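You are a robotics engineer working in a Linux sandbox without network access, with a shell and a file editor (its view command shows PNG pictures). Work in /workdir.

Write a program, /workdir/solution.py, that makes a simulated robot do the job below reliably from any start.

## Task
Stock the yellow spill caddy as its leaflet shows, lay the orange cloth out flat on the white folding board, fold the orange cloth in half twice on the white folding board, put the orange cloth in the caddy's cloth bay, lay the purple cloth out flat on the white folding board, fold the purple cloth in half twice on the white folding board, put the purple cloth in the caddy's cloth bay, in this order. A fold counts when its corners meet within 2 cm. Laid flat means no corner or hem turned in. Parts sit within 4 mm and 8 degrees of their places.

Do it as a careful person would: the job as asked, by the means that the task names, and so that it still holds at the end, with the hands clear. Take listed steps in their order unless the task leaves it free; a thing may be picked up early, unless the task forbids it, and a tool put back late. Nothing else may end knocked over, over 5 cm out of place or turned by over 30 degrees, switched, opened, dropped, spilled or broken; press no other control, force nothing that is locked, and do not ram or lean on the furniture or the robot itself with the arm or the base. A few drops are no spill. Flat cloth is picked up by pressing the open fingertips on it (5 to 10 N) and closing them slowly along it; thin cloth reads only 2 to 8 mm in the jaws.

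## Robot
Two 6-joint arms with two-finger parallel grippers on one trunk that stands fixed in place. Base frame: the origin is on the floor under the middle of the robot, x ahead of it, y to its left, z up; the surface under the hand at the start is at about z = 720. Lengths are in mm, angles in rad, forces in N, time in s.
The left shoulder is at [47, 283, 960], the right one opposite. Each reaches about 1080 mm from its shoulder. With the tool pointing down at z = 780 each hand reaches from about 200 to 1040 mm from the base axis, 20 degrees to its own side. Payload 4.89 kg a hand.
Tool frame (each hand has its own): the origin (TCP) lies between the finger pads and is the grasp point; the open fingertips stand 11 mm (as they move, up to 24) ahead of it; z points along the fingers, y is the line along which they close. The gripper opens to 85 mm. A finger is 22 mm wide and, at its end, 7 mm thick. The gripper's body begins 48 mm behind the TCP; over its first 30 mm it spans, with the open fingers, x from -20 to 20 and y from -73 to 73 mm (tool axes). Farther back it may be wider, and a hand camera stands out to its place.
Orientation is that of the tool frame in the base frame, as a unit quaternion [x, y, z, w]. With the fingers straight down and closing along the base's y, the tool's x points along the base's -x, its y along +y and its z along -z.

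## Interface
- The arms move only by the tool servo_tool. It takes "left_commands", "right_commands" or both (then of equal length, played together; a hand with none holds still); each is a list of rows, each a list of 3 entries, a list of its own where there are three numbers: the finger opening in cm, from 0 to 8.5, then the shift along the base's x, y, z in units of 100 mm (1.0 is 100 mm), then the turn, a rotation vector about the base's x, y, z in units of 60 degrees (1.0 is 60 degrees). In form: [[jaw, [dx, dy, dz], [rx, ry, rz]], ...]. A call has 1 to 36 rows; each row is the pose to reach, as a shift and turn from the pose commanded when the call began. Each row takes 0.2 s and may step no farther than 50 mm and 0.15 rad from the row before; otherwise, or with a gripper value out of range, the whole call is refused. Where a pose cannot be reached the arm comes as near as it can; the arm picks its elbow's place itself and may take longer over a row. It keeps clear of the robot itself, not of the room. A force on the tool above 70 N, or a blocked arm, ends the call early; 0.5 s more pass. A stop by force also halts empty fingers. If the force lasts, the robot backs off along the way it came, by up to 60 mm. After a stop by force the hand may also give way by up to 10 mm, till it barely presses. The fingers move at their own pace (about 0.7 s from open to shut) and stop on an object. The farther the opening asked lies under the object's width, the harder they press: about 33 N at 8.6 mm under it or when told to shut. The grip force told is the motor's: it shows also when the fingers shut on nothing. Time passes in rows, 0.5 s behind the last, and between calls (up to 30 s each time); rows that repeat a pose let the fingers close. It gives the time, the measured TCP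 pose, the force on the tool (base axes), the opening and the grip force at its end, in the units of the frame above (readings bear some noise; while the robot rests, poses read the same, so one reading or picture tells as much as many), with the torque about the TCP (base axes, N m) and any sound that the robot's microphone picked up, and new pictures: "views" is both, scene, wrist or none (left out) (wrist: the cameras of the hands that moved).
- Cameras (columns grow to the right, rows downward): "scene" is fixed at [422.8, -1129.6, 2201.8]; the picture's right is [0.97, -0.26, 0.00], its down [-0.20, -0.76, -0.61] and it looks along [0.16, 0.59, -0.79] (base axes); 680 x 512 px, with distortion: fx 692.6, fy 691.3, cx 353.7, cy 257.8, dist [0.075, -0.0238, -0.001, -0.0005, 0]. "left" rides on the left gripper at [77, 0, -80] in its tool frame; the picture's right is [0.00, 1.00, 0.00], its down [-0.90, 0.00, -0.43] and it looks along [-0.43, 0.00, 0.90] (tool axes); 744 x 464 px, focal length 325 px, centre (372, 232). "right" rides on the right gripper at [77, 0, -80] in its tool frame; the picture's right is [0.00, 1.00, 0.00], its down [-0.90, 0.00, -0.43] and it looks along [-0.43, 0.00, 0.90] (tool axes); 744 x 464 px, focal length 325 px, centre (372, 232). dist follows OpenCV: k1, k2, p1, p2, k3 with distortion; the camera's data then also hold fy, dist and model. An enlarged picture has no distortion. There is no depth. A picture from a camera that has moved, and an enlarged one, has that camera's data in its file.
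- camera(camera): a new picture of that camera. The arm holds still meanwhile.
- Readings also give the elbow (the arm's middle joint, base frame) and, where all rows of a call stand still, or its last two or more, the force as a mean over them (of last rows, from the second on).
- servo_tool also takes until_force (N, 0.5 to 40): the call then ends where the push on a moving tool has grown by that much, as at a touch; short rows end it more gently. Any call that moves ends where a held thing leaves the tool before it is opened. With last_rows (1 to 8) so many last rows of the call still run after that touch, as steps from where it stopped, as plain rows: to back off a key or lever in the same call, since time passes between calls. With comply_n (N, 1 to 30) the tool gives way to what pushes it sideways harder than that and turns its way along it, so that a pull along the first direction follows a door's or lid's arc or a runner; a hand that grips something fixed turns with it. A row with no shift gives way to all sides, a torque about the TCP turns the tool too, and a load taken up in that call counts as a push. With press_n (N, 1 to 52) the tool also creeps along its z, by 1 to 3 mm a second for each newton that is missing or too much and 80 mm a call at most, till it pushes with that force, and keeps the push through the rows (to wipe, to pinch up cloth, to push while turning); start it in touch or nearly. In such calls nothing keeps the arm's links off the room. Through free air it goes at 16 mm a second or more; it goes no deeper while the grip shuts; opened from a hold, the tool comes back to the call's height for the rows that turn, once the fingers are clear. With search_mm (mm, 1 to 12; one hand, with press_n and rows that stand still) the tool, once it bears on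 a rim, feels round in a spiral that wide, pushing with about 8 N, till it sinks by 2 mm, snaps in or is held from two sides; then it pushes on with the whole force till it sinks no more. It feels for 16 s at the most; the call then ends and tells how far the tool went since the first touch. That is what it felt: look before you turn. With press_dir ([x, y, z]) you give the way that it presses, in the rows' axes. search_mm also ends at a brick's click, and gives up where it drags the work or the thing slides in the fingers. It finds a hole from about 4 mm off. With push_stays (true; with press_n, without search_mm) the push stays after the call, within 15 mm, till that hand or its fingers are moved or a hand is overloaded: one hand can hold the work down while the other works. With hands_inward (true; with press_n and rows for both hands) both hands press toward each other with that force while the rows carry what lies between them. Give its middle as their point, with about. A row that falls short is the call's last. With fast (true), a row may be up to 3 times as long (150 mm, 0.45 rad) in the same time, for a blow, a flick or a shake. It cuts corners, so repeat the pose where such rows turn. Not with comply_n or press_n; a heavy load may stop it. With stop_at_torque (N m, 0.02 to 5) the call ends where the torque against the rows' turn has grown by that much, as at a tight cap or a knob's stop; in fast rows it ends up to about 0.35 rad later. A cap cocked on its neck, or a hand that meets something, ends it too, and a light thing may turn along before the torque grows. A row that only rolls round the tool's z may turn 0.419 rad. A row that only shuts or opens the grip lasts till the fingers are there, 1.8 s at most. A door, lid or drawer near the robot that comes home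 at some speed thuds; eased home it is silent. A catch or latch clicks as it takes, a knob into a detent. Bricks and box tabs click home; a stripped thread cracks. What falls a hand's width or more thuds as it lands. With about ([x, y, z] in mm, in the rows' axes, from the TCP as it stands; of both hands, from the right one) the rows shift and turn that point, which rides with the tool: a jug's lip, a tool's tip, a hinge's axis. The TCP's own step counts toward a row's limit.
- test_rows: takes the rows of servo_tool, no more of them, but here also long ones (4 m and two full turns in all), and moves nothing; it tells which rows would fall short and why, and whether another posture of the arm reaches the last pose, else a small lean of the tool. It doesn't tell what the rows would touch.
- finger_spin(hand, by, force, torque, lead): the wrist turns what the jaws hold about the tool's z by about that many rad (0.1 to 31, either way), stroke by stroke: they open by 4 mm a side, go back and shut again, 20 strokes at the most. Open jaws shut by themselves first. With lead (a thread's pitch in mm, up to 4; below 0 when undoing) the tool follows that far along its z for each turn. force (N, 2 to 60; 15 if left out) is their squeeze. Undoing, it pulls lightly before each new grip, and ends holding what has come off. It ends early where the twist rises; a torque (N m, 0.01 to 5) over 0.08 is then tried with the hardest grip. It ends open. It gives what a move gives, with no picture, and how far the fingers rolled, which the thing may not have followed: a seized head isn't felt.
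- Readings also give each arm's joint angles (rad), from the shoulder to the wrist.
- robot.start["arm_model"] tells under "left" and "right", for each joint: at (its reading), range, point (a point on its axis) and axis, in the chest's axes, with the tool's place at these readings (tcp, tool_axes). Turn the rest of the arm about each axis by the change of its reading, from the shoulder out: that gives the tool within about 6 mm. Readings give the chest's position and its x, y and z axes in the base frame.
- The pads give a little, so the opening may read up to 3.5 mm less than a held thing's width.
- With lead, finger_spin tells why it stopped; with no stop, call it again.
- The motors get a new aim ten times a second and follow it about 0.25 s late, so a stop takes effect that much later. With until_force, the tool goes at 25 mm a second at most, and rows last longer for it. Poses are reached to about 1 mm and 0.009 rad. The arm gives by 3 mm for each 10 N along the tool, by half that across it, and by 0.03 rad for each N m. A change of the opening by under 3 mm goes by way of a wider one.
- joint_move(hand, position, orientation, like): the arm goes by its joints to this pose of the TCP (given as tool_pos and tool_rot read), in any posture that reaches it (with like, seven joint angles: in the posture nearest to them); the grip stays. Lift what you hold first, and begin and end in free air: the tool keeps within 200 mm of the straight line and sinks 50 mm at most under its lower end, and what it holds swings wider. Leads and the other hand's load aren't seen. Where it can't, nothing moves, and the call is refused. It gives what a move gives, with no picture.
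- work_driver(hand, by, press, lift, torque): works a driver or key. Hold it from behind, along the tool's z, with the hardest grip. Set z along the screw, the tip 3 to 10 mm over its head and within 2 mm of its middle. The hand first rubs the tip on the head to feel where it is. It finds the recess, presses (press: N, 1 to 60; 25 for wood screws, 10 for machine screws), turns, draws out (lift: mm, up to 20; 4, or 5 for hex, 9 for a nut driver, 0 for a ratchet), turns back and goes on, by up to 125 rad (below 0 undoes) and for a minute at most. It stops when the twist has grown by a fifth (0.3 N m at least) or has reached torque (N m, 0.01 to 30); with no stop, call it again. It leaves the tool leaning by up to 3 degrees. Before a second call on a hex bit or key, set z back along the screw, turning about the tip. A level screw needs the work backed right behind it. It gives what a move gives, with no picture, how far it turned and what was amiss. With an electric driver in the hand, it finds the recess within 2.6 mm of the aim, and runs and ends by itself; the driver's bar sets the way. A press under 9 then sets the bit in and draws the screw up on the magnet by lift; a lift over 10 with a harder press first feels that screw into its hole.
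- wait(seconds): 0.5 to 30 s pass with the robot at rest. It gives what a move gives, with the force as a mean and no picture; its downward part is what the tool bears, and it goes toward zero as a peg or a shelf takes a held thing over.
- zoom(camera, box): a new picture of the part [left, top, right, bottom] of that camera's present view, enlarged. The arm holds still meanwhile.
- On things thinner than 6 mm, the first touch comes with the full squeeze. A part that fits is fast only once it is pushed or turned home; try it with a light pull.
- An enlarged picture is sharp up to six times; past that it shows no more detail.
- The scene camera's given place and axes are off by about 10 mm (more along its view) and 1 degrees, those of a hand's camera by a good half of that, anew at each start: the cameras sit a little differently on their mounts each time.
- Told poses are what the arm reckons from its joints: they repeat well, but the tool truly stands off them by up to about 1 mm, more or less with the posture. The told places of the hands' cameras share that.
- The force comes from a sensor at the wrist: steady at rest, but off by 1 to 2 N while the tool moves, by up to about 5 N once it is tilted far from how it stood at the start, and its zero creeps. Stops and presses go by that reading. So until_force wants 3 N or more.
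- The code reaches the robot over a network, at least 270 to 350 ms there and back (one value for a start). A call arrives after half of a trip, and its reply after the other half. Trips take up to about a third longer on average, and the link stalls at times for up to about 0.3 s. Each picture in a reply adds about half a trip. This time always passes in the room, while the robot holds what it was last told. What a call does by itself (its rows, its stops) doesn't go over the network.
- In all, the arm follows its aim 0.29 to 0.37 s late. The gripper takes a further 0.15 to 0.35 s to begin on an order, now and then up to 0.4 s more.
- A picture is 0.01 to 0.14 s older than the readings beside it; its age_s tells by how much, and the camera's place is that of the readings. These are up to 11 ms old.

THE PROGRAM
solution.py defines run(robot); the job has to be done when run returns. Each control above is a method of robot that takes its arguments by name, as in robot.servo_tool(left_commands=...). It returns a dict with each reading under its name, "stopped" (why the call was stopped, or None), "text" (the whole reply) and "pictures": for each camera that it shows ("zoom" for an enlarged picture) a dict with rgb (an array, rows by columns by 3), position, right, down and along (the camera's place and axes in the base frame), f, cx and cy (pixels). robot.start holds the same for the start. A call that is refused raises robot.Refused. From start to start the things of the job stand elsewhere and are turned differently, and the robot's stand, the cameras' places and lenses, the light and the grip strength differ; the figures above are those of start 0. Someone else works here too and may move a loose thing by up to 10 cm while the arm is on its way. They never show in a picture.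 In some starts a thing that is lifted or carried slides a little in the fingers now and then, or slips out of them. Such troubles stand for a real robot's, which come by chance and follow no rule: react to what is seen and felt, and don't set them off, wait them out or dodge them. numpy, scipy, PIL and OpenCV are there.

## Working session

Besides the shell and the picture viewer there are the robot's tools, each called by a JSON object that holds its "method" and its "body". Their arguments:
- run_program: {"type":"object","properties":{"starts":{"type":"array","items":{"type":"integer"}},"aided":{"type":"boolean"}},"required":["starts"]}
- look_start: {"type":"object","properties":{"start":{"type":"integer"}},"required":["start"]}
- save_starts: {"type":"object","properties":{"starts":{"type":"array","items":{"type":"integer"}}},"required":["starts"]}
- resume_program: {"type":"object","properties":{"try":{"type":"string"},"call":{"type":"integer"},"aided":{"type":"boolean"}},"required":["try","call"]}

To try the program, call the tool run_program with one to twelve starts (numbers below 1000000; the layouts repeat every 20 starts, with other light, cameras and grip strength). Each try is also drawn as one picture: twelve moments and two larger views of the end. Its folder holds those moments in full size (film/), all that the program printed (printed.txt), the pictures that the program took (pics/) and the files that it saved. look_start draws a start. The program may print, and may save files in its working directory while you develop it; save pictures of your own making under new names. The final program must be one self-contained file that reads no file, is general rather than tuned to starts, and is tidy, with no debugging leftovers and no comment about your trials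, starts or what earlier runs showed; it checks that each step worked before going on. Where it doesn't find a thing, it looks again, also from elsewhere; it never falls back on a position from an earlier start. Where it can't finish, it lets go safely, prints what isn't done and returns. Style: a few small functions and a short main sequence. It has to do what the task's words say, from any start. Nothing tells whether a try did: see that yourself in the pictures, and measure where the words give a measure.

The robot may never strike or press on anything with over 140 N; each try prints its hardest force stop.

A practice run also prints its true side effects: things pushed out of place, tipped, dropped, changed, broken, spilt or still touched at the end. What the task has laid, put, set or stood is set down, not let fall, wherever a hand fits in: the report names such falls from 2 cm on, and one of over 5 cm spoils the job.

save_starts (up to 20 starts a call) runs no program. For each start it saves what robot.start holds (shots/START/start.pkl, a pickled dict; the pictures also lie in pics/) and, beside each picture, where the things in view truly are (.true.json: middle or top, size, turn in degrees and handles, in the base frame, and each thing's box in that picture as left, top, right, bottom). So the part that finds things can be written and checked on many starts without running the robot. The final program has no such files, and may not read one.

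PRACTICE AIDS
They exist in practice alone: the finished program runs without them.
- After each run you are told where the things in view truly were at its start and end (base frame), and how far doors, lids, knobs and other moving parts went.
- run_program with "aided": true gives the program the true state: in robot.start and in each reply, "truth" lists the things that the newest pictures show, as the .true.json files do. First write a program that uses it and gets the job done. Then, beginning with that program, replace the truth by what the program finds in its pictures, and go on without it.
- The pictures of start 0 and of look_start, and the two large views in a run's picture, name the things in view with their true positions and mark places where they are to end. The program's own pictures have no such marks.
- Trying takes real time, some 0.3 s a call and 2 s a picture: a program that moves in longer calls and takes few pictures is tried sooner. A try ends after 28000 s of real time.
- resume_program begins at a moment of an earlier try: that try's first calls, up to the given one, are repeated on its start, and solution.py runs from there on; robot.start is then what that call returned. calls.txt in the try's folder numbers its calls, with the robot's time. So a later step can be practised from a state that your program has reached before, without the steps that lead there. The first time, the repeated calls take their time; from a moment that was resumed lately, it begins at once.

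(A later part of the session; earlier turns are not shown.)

View /workdir/tmp/m.png

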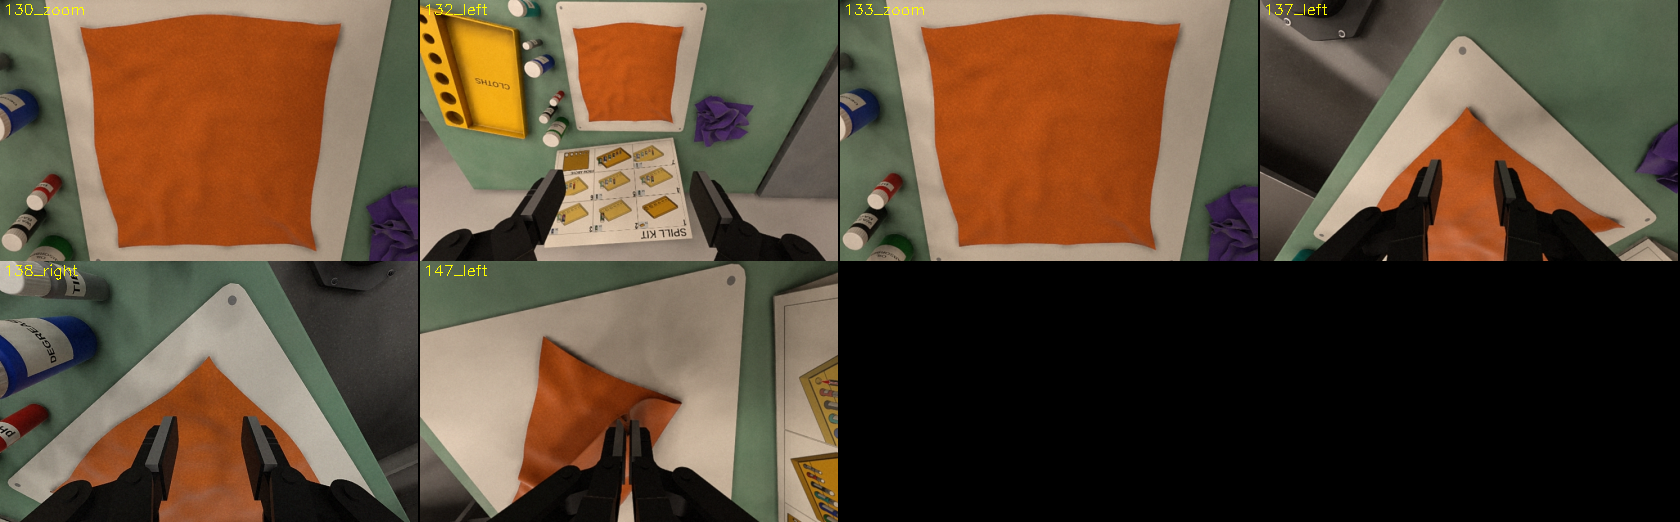

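```bash
cd /workdir && ls && ls src tmp && cat src/a_core.py
```

```text
__pycache__
build.sh
last.sh
lastlog.sh
lib0.py
lib1.py
mont.py
mounts.py
off.py
pics
res.sh
runs
shots
smoke.py
solution.py
src
start0
tmp
src:
a_core.py
b_calib.py
c_parts.py
d_stock.py
dev.py
e_sight.py
f_cloth.py

tmp:
caddy0.png
caddy3.png
caddy7.png
cal0.txt
clothrun.py
droprun.py
log.txt
m.png
m0.png
m1.png
plans.py
script.py
t1.py
t2.py
t3.py
t4.py
t5.py
t6.py
t7.py
v1.py
"""Stock the spill caddy, then flatten, fold and stow the orange and the purple cloth.

Lengths are in mm and angles in degrees, in the robot's base frame.
"""
from collections import namedtuple
from itertools import combinations, permutations, product

import cv2
import numpy as np
from scipy.ndimage import gaussian_filter1d, minimum_filter1d
from scipy.optimize import least_squares
from scipy.spatial.transform import Rotation as Rot

HANDS = ('left', 'right')
SIDE = {'left': 1, 'right': -1}
SHOULDER = {hand: np.array([60.0, 420 * SIDE[hand], 960]) for hand in HANDS}
TABLE_Z = 720.0
BOARD_Z = 723.0
BOARD_SIZE = 360.0
DOT_RADIUS = 237.5
SAFE_Z = 875.0
UP = np.array([0.0, 0.0, 1.0])
CAMERA_AT = np.array([77.0, 0.0, -80.0])
CAMERA_ALONG = np.array([-0.43, 0.0, 0.903])


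class Failed(Exception):
    """A step did not do what it should."""


# ---------------------------------------------------------------- geometry

def unit(v):
    return np.asarray(v, float) / np.linalg.norm(v)


def heading(v):
    return np.degrees(np.arctan2(v[1], v[0]))


def toward(angle):
    return np.array([np.cos(np.radians(angle)), np.sin(np.radians(angle))])


def wrap(angle, period=360):
    return (angle + period / 2) % period - period / 2


def ramp(value, zero, one):
    return np.clip((value - zero) / (one - zero), 0, 1)


def at(xy, z):
    return np.array([xy[0], xy[1], z], float)


def spin(angle):
    return Rot.from_euler('z', angle, degrees=True)


def ori(yaw=0.0, lean=0.0):
    """Fingers down, the camera behind them as seen along yaw, the tips leaning ahead by lean."""
    return spin(yaw) * Rot.from_euler('y', 180 - lean, degrees=True)


def tip_length(jaw):
    """How far the fingertips stand ahead of the TCP at this opening."""
    return float(np.interp(jaw, [10, 25, 40, 60, 72, 85], [24, 23.7, 22.3, 18.5, 15.2, 10.7]))


def posture(hand, pos, rot):
    """How far the arm is stretched at this pose, and how far its last joint is rolled."""
    axis = rot.apply(UP)
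    wrist = np.asarray(pos) - 242 * axis - SHOULDER[hand]
    offset = np.degrees(np.arcsin(min(1, 134 / np.linalg.norm(wrist[:2]))))
    out = at(toward(heading(wrist) + SIDE[hand] * offset), 0)
    link = unit(np.cross(axis, np.cross(UP, out)))
    end = wrist - 100 * link
    return np.hypot(end @ out, end[2]), heading(-rot.inv().apply(link))


def in_reach(hand, pos, rot):
    stretch, roll = posture(hand, pos, rot)
    return stretch < 803 and abs(roll) < 171


def drawn_in(hand, pos, rot):
    """This position, or the nearest one toward the shoulder that does not overstretch the arm."""
    inward = at(unit(SHOULDER[hand][:2] - pos[:2]), 0)
    return next(p for p in pos + np.arange(0, 600, 3)[:, None] * inward if posture(hand, p, rot)[0] < 806)


def turn_of(hand, pos, rot):
    """The tool's swing from straight down and its yaw, counted so that it never passes the wrist's stop."""
    swing = Rot.align_vectors([rot.apply(UP)], [-UP])[0]
    pan = heading(pos - SHOULDER[hand]) + 10 * SIDE[hand]
    yaw = pan + wrap(heading((swing.inv() * rot).apply([-1, 0, 0])) - pan)
    return np.r_[swing.as_rotvec(degrees=True)[:2], yaw]


# ---------------------------------------------------------------- pictures

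class View:
    """A hand camera's picture, with its mount error and colour cast taken out."""

    def __init__(self, picture, mount=np.zeros(6), gain=np.ones(3)):
        told = np.array([picture['right'], picture['down'], picture['along']], float).T
        self.picture = picture
        self.centre = np.asarray(picture['position']) + told @ mount[:3]
        self.axes = told @ Rot.from_rotvec(mount[3:], degrees=True).as_matrix()
        self.lens = np.array([[picture['f'], 0, picture['cx'] - 0.5],
                              [0, picture['f'], picture['cy'] - 0.5], [0, 0, 1]])
        self.gain = gain

    def pixel(self, points):
        p = (np.asarray(points, float) - self.centre) @ self.axes @ self.lens.T
        return p[..., :2] / np.maximum(p[..., 2:], 1e-6)

    def point(self, pixels, z):
        """Where the rays through these pixels meet the level z."""
        pixels = np.asarray(pixels, float)
        rays = np.insert(pixels, 2, 1, axis=-1) @ np.linalg.inv(self.lens).T @ self.axes.T
        return self.centre + rays * (z - self.centre[2]) / rays[..., 2:]

    def shows(self, pixels):
        """Which pixels of a whole picture are inside it and clear of the open fingers."""
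        col, row = np.abs(pixels[..., 0] - 372), pixels[..., 1]
        return (col < 370) & (row > 1) & (row < np.where(col > 75, 265 + np.maximum(col - 190, 0) * 0.5, 430))

    def sample(self, points):
        """Colours (0 to 1, the board near 0.8) at a grid of points; black outside the picture."""
        px = self.pixel(points).astype(np.float32)
        rgb = cv2.remap(self.picture['rgb'].astype(np.float32), px[..., 0], px[..., 1], cv2.INTER_LINEAR)
        return rgb * (self.gain / 255).astype(np.float32)


class Plan:
    """A view redrawn from straight above on the level z; columns run along x, rows along y."""

    def __init__(self, view, centre, half, z, scale=1.0):
        self.scale = scale
        self.origin = np.asarray(centre[:2], float) - half
        steps = np.arange(0, 2 * half, scale)
        x, y = np.meshgrid(self.origin[0] + steps, self.origin[1] + steps)
        self.rgb = view.sample(np.dstack([x, y, np.full_like(x, z)]))

    def xy(self, pixels):
        return self.origin + np.asarray(pixels, float) * self.scale

    def px(self, xy):
        return (np.asarray(xy, float)[..., :2] - self.origin) / self.scale


def disc(radius):
    size = 2 * int(round(radius)) + 1
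    return cv2.getStructuringElement(cv2.MORPH_ELLIPSE, (size, size))


def outlines(mask):
    """Outer contours of a mask, the largest first."""
    found = cv2.findContours(mask.astype(np.uint8), cv2.RETR_EXTERNAL, cv2.CHAIN_APPROX_NONE)[0]
    return [c[:, 0] for c in sorted(found, key=cv2.contourArea, reverse=True)]


# ---------------------------------------------------------------- arms

class Arms:
    """Moves the hands to absolute poses and keeps the newest readings."""

    def __init__(self, robot):
        self.robot = robot
        self.note(robot.start)
        self.jaw = {h: 0.0 if self.read(h, 'finger_force') > 8 else min(85.0, self.width(h)) for h in HANDS}
        self.mount = {h: np.zeros(6) for h in HANDS}
        self.gain = {h: np.ones(3) for h in HANDS}

    def note(self, reply):
        self.reply = reply
        self.pos = {h: self.read(h, 'tool_pos') for h in HANDS}
        self.rot = {h: Rot.from_quat(self.read(h, 'tool_rot')) for h in HANDS}

    def read(self, hand, name):
        return np.array(self.reply[f'{hand}_{name}'], float)

    def width(self, hand):
        return float(self.read(hand, 'grip_width'))

    def play(self, paths, **options):
        """Plays one list of (position, rotation, opening) a hand; tells whether a touch ended it."""
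        for first in range(0, len(next(iter(paths.values()))), 36):
            rows = {h: path[first:first + 36] for h, path in paths.items()}
            commands = {f'{h}_commands': [[jaw / 10, ((pos - self.pos[h]) / 100).tolist(),
                                           ((rot * self.rot[h].inv()).as_rotvec(degrees=True) / 60).tolist()]
                                          for pos, rot, jaw in rows[h]] for h in rows}
            self.note(self.robot.servo_tool(**commands, **options))
            self.jaw.update({h: rows[h][-1][2] for h in rows})
            if 'out of reach' in self.reply['text']:
                raise Failed('a pose was out of reach')
            if self.reply['stopped']:
                if 'until_force' in options or 'search_mm' in options:
                    return True
                raise Failed(f"a move was stopped ({self.reply['stopped']})")
        return False

    def go(self, goals, step=40, hold=0, **options):
        """Moves through the goals: one (position, rotation, opening) a hand, or a list; None keeps."""
        goals = {h: g if isinstance(g, list) else [g] for h, g in goals.items()}
        paths = {h: [(self.pos[h], self.rot[h], self.jaw[h])] for h in goals}
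        for leg in zip(*goals.values()):
            starts, changes, jaws = {}, {}, {}
            for h, goal in zip(goals, leg):
                pos, rot, jaws[h] = (old if new is None else new for old, new in zip(paths[h][-1], goal))
                starts[h] = np.r_[paths[h][-1][0], turn_of(h, *paths[h][-1][:2])]
                changes[h] = np.r_[pos, turn_of(h, np.asarray(pos), rot)] - starts[h]
            count = 1 + int(max(max(np.linalg.norm(c[:3]) / step, np.linalg.norm(c[3:]) / 7) for c in changes.values()))
            for h in goals:
                for state in starts[h] + np.arange(1, count + 1)[:, None] / count * changes[h]:
                    rot = Rot.from_rotvec([*state[3:5], 0], degrees=True) * ori(state[5])
                    paths[h].append((drawn_in(h, state[:3], rot), rot, jaws[h]))
        return self.play({h: path[1:] + path[-1:] * hold for h, path in paths.items()}, **options)

    def look(self, hand, box=None):
        if box is None:
            picture = self.robot.camera(camera=hand)['pictures'][hand]
        else:
            picture = self.robot.zoom(camera=hand, box=[int(b) for b in box])['pictures']['zoom']
        return View(picture, self.mount[hand], self.gain[hand])


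def look_at(arms, hand, target, distance, yaw, lean, sight=CAMERA_ALONG):
    """Takes a picture with the target on this line of sight, leaning more if need be; an empty hand opens for it."""
    for more in range(0, 40, 4):
        rot = ori(yaw, lean + more)
        pos = np.asarray(target) - rot.apply(CAMERA_AT + distance * sight)
        if in_reach(hand, pos, rot):
            break
    arms.go({hand: (at(pos, max(pos[2], SAFE_Z)), rot, 85 if arms.jaw[hand] else 0)}, hold=1)
    return arms.look(hand)


def park(arms, *hands):
    """Takes the hands straight up and then out of the way."""
    arms.go({h: [(at(arms.pos[h], max(arms.pos[h][2], SAFE_Z + 20)), None, None),
                 ([600, 400 * SIDE[h], 980], ori(), 85)] for h in hands})


def make_way(arms, hand):
    """Parks the other hand, unless it is out of this one's way already."""
    other = HANDS[hand == 'left']
    if arms.pos[other][1] * SIDE[other] < 380 or arms.pos[other][0] > 620:
        park(arms, other)
```

```bash
cd /workdir && cat src/e_sight.py src/f_cloth.py
```

```text
# ---------------------------------------------------------------- seeing the cloths

CLOTH_SIZE = 280.0
ABOVE_FINGERS = np.array([-0.154, 0.0, 0.988])
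# A colour belongs to the cloth if all rows of its tests weigh it above zero.
Cloth = namedtuple('Cloth', 'name tests')
CLOTHS = [Cloth('orange cloth', [(1, -1.6, 0), (1, 0, -1.6), (-0.1, 1, -0.8)]),
          Cloth('purple cloth', [(0, -1.3, 1), (1, -1, 0), (-0.9, 0, 1)])]
# A point of the outline: the bearing into the cloth, the angle between its edges, and how much of its tip is missing.
Corner = namedtuple('Corner', 'xy inward angle blunt')


def cloth_outline(view, cloth, centre, half, z=BOARD_Z + 2, least=2500):
    """The outline of the cloth's largest patch, in steps of 1 mm and anticlockwise; None if none shows."""
    plan = Plan(view, centre, half, z, min(1.0, half / 160))
    rgb = cv2.GaussianBlur(plan.rgb, (0, 0), 1)
    mask = (rgb @ np.float32(cloth.tests).T).min(axis=2) > 0.004
    mask = cv2.morphologyEx(mask.astype(np.uint8), cv2.MORPH_CLOSE, disc(2))
    found = outlines(cv2.morphologyEx(mask, cv2.MORPH_OPEN, disc(1)))
    if not found or cv2.contourArea(found[0]) * plan.scale ** 2 < least:
        return None
    ring = gaussian_filter1d(plan.xy(found[0][::-1]), 1.2, axis=0, mode='wrap')
    way = np.r_[0, np.cumsum(np.linalg.norm(np.diff(ring, axis=0), axis=1))]
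    return np.array([np.interp(np.arange(0, way[-1]), way, column) for column in ring.T]).T


def area(outline):
    return cv2.contourArea(np.float32(outline))


def middle_of(outline):
    m = cv2.moments(np.float32(outline)[:, None])
    return np.array([m['m10'], m['m01']]) / m['m00']


def corners_of(outline, reach=26):
    """The outline's pointed places, anticlockwise."""
    ahead, behind = np.roll(outline, -reach, axis=0) - outline, np.roll(outline, reach, axis=0) - outline
    angles = (heading(behind.T) - heading(ahead.T)) % 360
    corners = []
    for i in np.flatnonzero((angles < 135) & (angles == minimum_filter1d(angles, 2 * reach, mode='wrap'))):
        edges = [outline[(i + way * np.arange(5, reach + 5)) % len(outline)] for way in (1, -1)]
        a, b = (unit(edge[-8:].mean(axis=0) - edge[:8].mean(axis=0)) for edge in edges)
        along = np.linalg.lstsq(np.c_[a, -b], edges[1].mean(axis=0) - edges[0].mean(axis=0), rcond=None)[0][0]
        tip = edges[0].mean(axis=0) + along * a
        blunt = np.linalg.norm(outline - tip, axis=1).min()
        corners.append(Corner(tip if blunt < 6 else outline[i], heading(a + b), (heading(b) - heading(a)) % 360, blunt))
    return corners


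def enlarged(arms, hand, view, outline):
    """An enlarged picture of the part of the view that holds this outline."""
    pixels = view.pixel(np.insert(outline, 2, BOARD_Z, axis=1))
    return arms.look(hand, np.clip([*pixels.min(axis=0) - 12, *pixels.max(axis=0) + 12], 0, [744, 464] * 2))


def find_cloth(arms, cloth, near):
    """The cloth's outline from above, looking at this place first and then all over the table."""
    for spot in (near, [800, 320], [800, -400], [800, 0]):
        for last in (False, False, True):
            hand = 'left' if spot[1] > -140 else 'right'
            make_way(arms, hand)
            view = look_at(arms, hand, at(spot, BOARD_Z), 540, 0, -5, ABOVE_FINGERS)
            outline = cloth_outline(view, cloth, [820, spot[1]], 400)
            if outline is None:
                break
            whole = view.shows(view.pixel(np.insert(outline, 2, BOARD_Z, axis=1))[:, None] + [[0, -4], [0, 4]]).all()
            if last or whole and abs(middle_of(outline)[1] - spot[1]) < 120:
                sharp = cloth_outline(enlarged(arms, hand, view, outline), cloth, middle_of(outline), np.ptp(outline, axis=0).max())
                return outline if sharp is None else sharp
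            spot = middle_of(outline)
    raise Failed(f'the {cloth.name} was not found')


def corner_under(arms, hand, cloth, xy, within):
    """The corner near this place, as the hand's camera shows it from close by."""
    outline = cloth_outline(arms.look(hand), cloth, xy, within + 45, least=400)
    corners = [] if outline is None else corners_of(outline, 22)
    corner = min(corners, key=lambda c: np.linalg.norm(c.xy - xy), default=None)
    print('   close look', hand, xy, corner)
    if corner is None or np.linalg.norm(corner.xy - xy) > within:
        raise Failed(f'a corner of the {cloth.name} is not where it should be')
    return corner


def oddness(corner):
    """Near 0 for what looks like one of the cloth's own corners."""
    return abs(corner.angle - 85) / 20 + corner.blunt / 3


def four_corners(outline):
    """The corners of a four-sided outline, anticlockwise from the near right one; None for another shape."""
    corners = corners_of(outline)
    if len(corners) < 4:
        return None
    corners = max(combinations(corners, 4), key=lambda four: area([c.xy for c in four]))
    first = np.argmin([c.xy @ toward(45) for c in corners])
    return corners[first:] + corners[:first]


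def sides_of(corners):
    points = np.array([c.xy for c in corners])
    return np.linalg.norm(np.roll(points, -1, axis=0) - points, axis=1)


def bulge(outline, corners):
    """How far the outline strays from the straight lines between its corners."""
    polygon = np.float32([c.xy for c in corners])
    return max(abs(cv2.pointPolygonTest(polygon, tuple(p), True)) for p in outline[::4])


# ---------------------------------------------------------------- pinching cloth

BITE = 21.0
CORNER_JAW = 38.0


def tip_pose(xy, z, rot, jaw):
    """The goal that puts the middle of the fingertips over xy and their lowest edge at z."""
    slant = np.abs(rot.as_matrix()[2])
    return at(xy, z + 9 * slant[0] + (jaw / 2 + 5) * slant[1]) - rot.apply(tip_length(jaw) * UP), rot, jaw


def upright_enough(hand, xy, yaw):
    """The least leaning rotation at this yaw with which the hand reaches the place, or None."""
    rots = (ori(yaw, lean) for lean in sorted(range(-27, 28, 3), key=abs))
    return next((rot for rot in rots if all(in_reach(hand, *tip_pose(xy, z, rot, 0)[:2]) for z in (TABLE_Z, 800))), None)


def rub(arms, drifts, jaw, force):
    """Presses the fingertips on the cloth, and slowly brings the jaws to this opening while the hands drift."""
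    arms.go({h: (None, None, None) for h in drifts}, hold=2, press_n=force)
    show(arms, '   press')
    shares = np.minimum(np.arange(1, 11) / 7, 1)
    arms.play({h: [(arms.pos[h] + at(share * np.asarray(drift), 0) + arms.rot[h].apply([0.15 * (row % 2), 0, 0]),
                    arms.rot[h], arms.jaw[h] + share * (jaw - arms.jaw[h])) for row, share in enumerate(shares)]
               for h, drift in drifts.items()}, press_n=force)
    show(arms, '   rubbed')


def pinch(arms, spots, jaw, z, force):
    """Pinches up the cloth; spots gives each hand its place, rotation and drift."""
    arms.go({h: [tip_pose(xy, z + rise, rot, jaw) for rise in (40, 3)] for h, (xy, rot, _) in spots.items()}, step=30)
    rub(arms, {h: spot[2] for h, spot in spots.items()}, 0, force)
    arms.go({h: (arms.pos[h] + 5 * UP, None, 0) for h in spots}, hold=2)
    slack = [h for h in spots if arms.read(h, 'finger_force') < 18]
    if slack:
        arms.play({h: [(arms.pos[h], arms.rot[h], opening) for opening in (arms.width(h) + 3.2, 0)] for h in slack})
    show(arms, '   pinched')


def rise(arms, hands):
    arms.go({h: (at(arms.pos[h], max(arms.pos[h][2], 810)), None, None) for h in hands}, step=25)


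class Hold:
    """The hands that pinch a cloth, moved as one; facing is the bearing from them into the cloth."""

    def __init__(self, arms, hands, facing):
        tips = {h: arms.pos[h] + arms.rot[h].apply(tip_length(0) * UP) for h in hands}
        self.arms, self.facing, self.tilt = arms, facing, 0
        self.xy = np.mean(list(tips.values()), axis=0)[:2]
        self.height = min(tip[2] for tip in tips.values()) - BOARD_Z
        self.offset = {h: spin(-facing).apply(tips[h] - at(self.xy, 0))[:2] for h in hands}
        self.rot = {h: spin(-facing) * arms.rot[h] for h in hands}
        self.check()

    def check(self):
        if min(self.arms.width(h) for h in self.rot) < 0.4:
            raise Failed('the cloth is not in the fingers')

    def pose(self, hand, x, y, facing, height, tilt):
        rot = Rot.from_euler('yz', [-tilt, facing], degrees=True) * self.rot[hand]
        return tip_pose([x, y] + spin(facing).apply(at(self.offset[hand], 0))[:2], BOARD_Z + height, rot, 0)

    def go(self, *stations, **options):
        """Moves through stations of (place, facing, height over the board, tilt of the tips toward the cloth)."""
        states = [np.r_[self.xy, self.facing, self.height, self.tilt]]
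        for xy, facing, height, tilt in stations:
            turn = wrap(facing - states[-1][2])
            states += list(np.linspace(states[-1], [*xy, states[-1][2] + turn, height, tilt], 2 + int(abs(turn) / 20))[1:])
        self.xy, (self.facing, self.height, self.tilt) = states[-1][:2], states[-1][2:]
        touched = self.arms.go({h: [self.pose(h, *state) for state in states[1:]] for h in self.rot}, **options)
        show(self.arms, '   moved')
        if DEBUG.get('views'): [self.arms.look(h) for h in self.rot]
        self.check()
        return touched

    def widen(self, span):
        """Moves the hands apart to this span, or till the cloth is taut between them."""
        self.offset = {h: span / 2 * unit(offset) for h, offset in self.offset.items()}
        if self.go((self.xy, self.facing, self.height, self.tilt), step=2.5, until_force=3):
            reached = Hold(self.arms, HANDS, self.facing).offset
            self.offset = {h: offset - 2 * unit(offset) for h, offset in reached.items()}


def bite_at(corner):
    return corner.xy + 1.4 * BITE * toward(corner.inward)


def pinch_corners(arms, cloth, corners):
    """Pinches up a corner with each of these hands, across its diagonal; gives the corners as seen from close by."""
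    rots = {h: upright_enough(h, bite_at(c), c.inward) for h, c in corners.items()}
    arms.go({h: (at(arms.pos[h], max(arms.pos[h][2], SAFE_Z)), None, None) for h in corners})
    arms.go({h: [tip_pose(c.xy + ahead * toward(c.inward), z, rots[h], CORNER_JAW) for ahead, z in ((0, SAFE_Z), (25, 795))]
             for h, c in corners.items()}, hold=1)
    corners = {h: corner_under(arms, h, cloth, c.xy, 20) for h, c in corners.items()}
    middle = np.mean([c.xy for c in corners.values()], axis=0)
    drifts = {h: (middle - c.xy) * 0.095 * (np.linalg.norm(middle - c.xy) > 120) for h, c in corners.items()}
    pinch(arms, {h: (bite_at(c), rots[h], drifts[h]) for h, c in corners.items()}, CORNER_JAW, BOARD_Z + 2, 8)
    return corners


def set_down(hold, xy):
    """Lands the held corners and lets go of them."""
    hold.go((xy, hold.facing, 5, min(hold.tilt, 0)), step=18)
    hold.arms.go({h: (None, None, 30) for h in hold.rot}, hold=3)


def stroke_out(arms, hands):
    """Flattens the ridges of two corners just let go, by drawing them outward under the opening fingertips."""
    inward = {h: unit(arms.rot[h].apply([-1, 0, 0]) * [1, 1, 0]) for h in hands}
    arms.go({h: (arms.pos[h] + 14 * inward[h] + 2 * UP, None, None) for h in hands})
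    rub(arms, {h: -16 * inward[h] for h in hands}, 54, 3)
    rise(arms, hands)


# ---------------------------------------------------------------- laying a cloth flat

def on_board(outline, board):
    return np.abs(outline - board).max() < BOARD_SIZE / 2 + 5


def lies_flat(outline, board):
    """Whether the cloth shows its full size, four whole corners and straight hems, square on the board."""
    corners = four_corners(outline)
    if corners is None:
        return False
    print('   flat?', round(area(outline) / CLOTH_SIZE ** 2, 3), sides_of(corners), round(bulge(outline, corners), 1),
          [(round(c.angle), round(c.blunt, 1)) for c in corners])
    return (area(outline) > 0.895 * CLOTH_SIZE ** 2 and sides_of(corners).min() > CLOTH_SIZE - 22
            and all(c.blunt < 5 and c.angle < 110 for c in corners) and bulge(outline, corners) < 20
            and on_board(outline, board) and abs(wrap(heading(corners[3].xy - corners[0].xy) - 90)) < 20)


def can_pinch(hand, corner):
    return corner.xy[1] * SIDE[hand] > -215 and upright_enough(hand, bite_at(corner), corner.inward) is not None


def best_pair(outline, doubts):
    """The two points that are likeliest the ends of the near or the far hem, or None."""
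    options = []
    for left, right in permutations(corners_of(outline), 2):
        hem, span = heading(left.xy - right.xy), np.linalg.norm(left.xy - right.xy)
        turn = np.sign((middle_of(outline) - right.xy) @ toward(hem + 90))
        skew = max(abs(wrap(left.inward - hem - 135 * turn)), abs(wrap(right.inward - hem - 45 * turn)))
        if 130 < span < CLOTH_SIZE + 12 and abs(wrap(hem - 90)) < 50 and skew < 60 and can_pinch('left', left):
            cost = doubts(left) + doubts(right) + skew / 25 + max(0, np.linalg.norm(right.xy - SHOULDER['right'][:2]) - 920) / 50
            options.append((cost, {'left': left, 'right': right}, hem + 90 * turn))
    print('   pairs', [(round(c, 1), p['left'].xy.round(), p['right'].xy.round()) for c, p, _ in sorted(options, key=lambda o: o[0])[:3]])
    return min(options, key=lambda option: option[0], default=(None, None, None))[1:]


def fetch(arms, cloth, pair, board):
    """With the left hand, draws the right one of two corners away from the other and toward the board."""
    corner = pinch_corners(arms, cloth, {'left': pair['right']})['left']
    hold = Hold(arms, ['left'], corner.inward)
    way = heading(pair['left'].xy - board + [110, 0])
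    goal = pair['left'].xy - (CLOTH_SIZE - 45) * toward(way)
    hold.go((hold.xy, hold.facing, 25, 0), (goal, way + wrap(corner.inward - way) / 2, 25, -15), step=20)
    set_down(hold, goal)


def spread(arms, cloth, pair, facing, board):
    """Holds the cloth taut by two corners and draws it onto the board, away from the side that they are on."""
    pinch_corners(arms, cloth, pair)
    hold, far = Hold(arms, HANDS, facing), abs(wrap(facing)) > 90
    hold.rot = {h: ori(45 * SIDE[h] * (1 if far else -1)) for h in HANDS}
    facing, end = 180 * far, board + [CLOTH_SIZE / 2 - BITE, 0] if far else board - [CLOTH_SIZE / 2, 0]
    hold.go((hold.xy + 10 * toward(hold.facing), hold.facing, 70, 0), ((hold.xy + board) / 2 - [70, 0], facing, 220, 0),
            (board - [100, 0], facing, 320, 0))
    hold.widen(CLOTH_SIZE - 2 * BITE + 8)
    way = ((-250, 290, 0), (-250, 120, 0), (-170, 70, 0), (60, 35, -10)) if far else ((150, 290, 22), (120, 240, 22), (-60, 50, 0))
    hold.go(*((board + [x, 0], facing, z, tilt) for x, z, tilt in way), step=28)
    set_down(hold, end)


def trail(hold, board):
    """Lays a cloth that one hand holds across the board, and lets go."""
    tilt = -22 if 'left' in hold.rot else -10
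    hold.go((hold.xy, hold.facing, max(250, hold.height), 0), (board + [-60, 170], 100, 370, 0), (board + [-20, -60], 100, 70, tilt), step=30)
    set_down(hold, board + [0, -150])


def drag(arms, cloth, outline, doubts, board):
    """Brings a bunched cloth onto the board by its likeliest corner."""
    options = [(doubts(corner) - SIDE[hand] * corner.xy[1] / 1000, hand, corner)
               for corner, hand in product(corners_of(outline), HANDS) if can_pinch(hand, corner)]
    if not options:
        raise Failed(f'no corner of the {cloth.name} can be reached')
    _, hand, corner = min(options, key=lambda option: option[0])
    print('   drag', hand, corner)
    make_way(arms, hand)
    pinch_corners(arms, cloth, {hand: corner})
    trail(Hold(arms, [hand], corner.inward), board)


def lay_flat(arms, cloth, board, near):
    """Lays the cloth out on the board from wherever it is; gives its outline."""
    rng, held = np.random.default_rng(int(arms.reply['time'])), []

    def doubts(corner):
        """Corners that hung free in the last move are less likely to be turned in than those that were held."""
        return oddness(corner) + 3 * any(np.linalg.norm(corner.xy - xy) < 60 for xy in held) + rng.uniform(0, 0.2 * attempt)

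    for attempt in range(5):
        outline = find_cloth(arms, cloth, near)
        if lies_flat(outline, board):
            return outline
        pair, facing = best_pair(outline, doubts)
        near, held = board, []
        if pair is None:
            drag(arms, cloth, outline, doubts, board)
        elif not can_pinch('right', pair['right']) or np.linalg.norm(pair['left'].xy - pair['right'].xy) < 190:
            near = middle_of(outline) - [0, 30]
            fetch(arms, cloth, pair, board)
        else:
            spread(arms, cloth, pair, facing, board)
            held = [arms.pos[h][:2] for h in HANDS]
    raise Failed(f'the {cloth.name} could not be laid flat')


# ---------------------------------------------------------------- folding

FOLD_WAY = -50.0


def fold_once(arms, cloth, outline, board):
    """Hangs the cloth by its near corners, lays half of it down, and sets the held corners on the lying ones."""
    corners = four_corners(outline)
    pair = pinch_corners(arms, cloth, {'left': corners[3], 'right': corners[0]})
    hold = Hold(arms, HANDS, heading(pair['left'].xy - pair['right'].xy) - 90)
    hold.offset = {h: offset + 3 * unit(offset) for h, offset in hold.offset.items()}
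    way = toward(FOLD_WAY)
    hem = board - 68 * way
    hold.go(*((hold.xy + s * toward(hold.facing), hold.facing, z, 0) for s, z in ((0, 28), (30, 100), (90, 292))),
            (hem - 64 * way, FOLD_WAY, 292, 0), step=30, hold=3)
    hold.go(*((hem + s * way, FOLD_WAY, z, 0) for s, z in ((-44, 257), (36, 187), (116, 132), (96, 102), (46, 67))), step=18, hold=1)
    lying = [corner_under(arms, h, cloth, hem + SIDE[h] * CLOTH_SIZE / 2 * toward(FOLD_WAY + 90), 32).xy for h in HANDS]
    facing = heading(lying[0] - lying[1]) - 90
    target = np.mean(lying, axis=0) + (BITE - 2) * toward(facing)
    hold.go((target + 8 * toward(facing), facing, 22, 0), (target, facing, 6, 0), step=15)
    rub(arms, {h: 8 * toward(facing + 90 * SIDE[h]) for h in HANDS}, CORNER_JAW + 4, 3)
    rise(arms, HANDS)


def fold_again(arms, cloth, outline, board):
    """Lifts the strip by its middle line, and draws it over the table's edge onto the board."""
    corners = sorted(four_corners(outline), key=lambda c: c.xy @ toward(FOLD_WAY))
    ends = {'left': (corners[0].xy + corners[1].xy) / 2, 'right': (corners[2].xy + corners[3].xy) / 2}
    across = unit(ends['right'] - ends['left'])
    spots = {}
    for h, end in ends.items():
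        line = outline[np.abs((outline - end) @ [across[1], -across[0]]) < 8]
        depth = np.sort((line - end) @ across * SIDE[h])[:12].mean() + 20
        spots[h] = (end + SIDE[h] * depth * across, ori(heading(SIDE[h] * across), 15), [0, 0])
    arms.go({h: tip_pose(xy - 40 * SIDE[h] * across, 840, rot, 56) for h, (xy, rot, _) in spots.items()})
    pinch(arms, spots, 56, BOARD_Z + 4, 10)
    hold = Hold(arms, HANDS, heading(across) - 90)
    hold.go(*((hold.xy, hold.facing, z, 0) for z in (22, 162)), *((board - [260, 30], 180, z, 0) for z in (162, 62)), step=28, hold=2)
    hold.go(*((board + [x, -30], 180, z, 0) for x, z in ((-185, 42), (-85, 27), (-5, 14), (15, 9))), step=20)
    arms.go({h: [(None, None, 30)] * 3 + [(arms.pos[h] + shift, None, None) for shift in ([25, 0, 8], [35, 0, 70])] for h in HANDS}, step=20)
```

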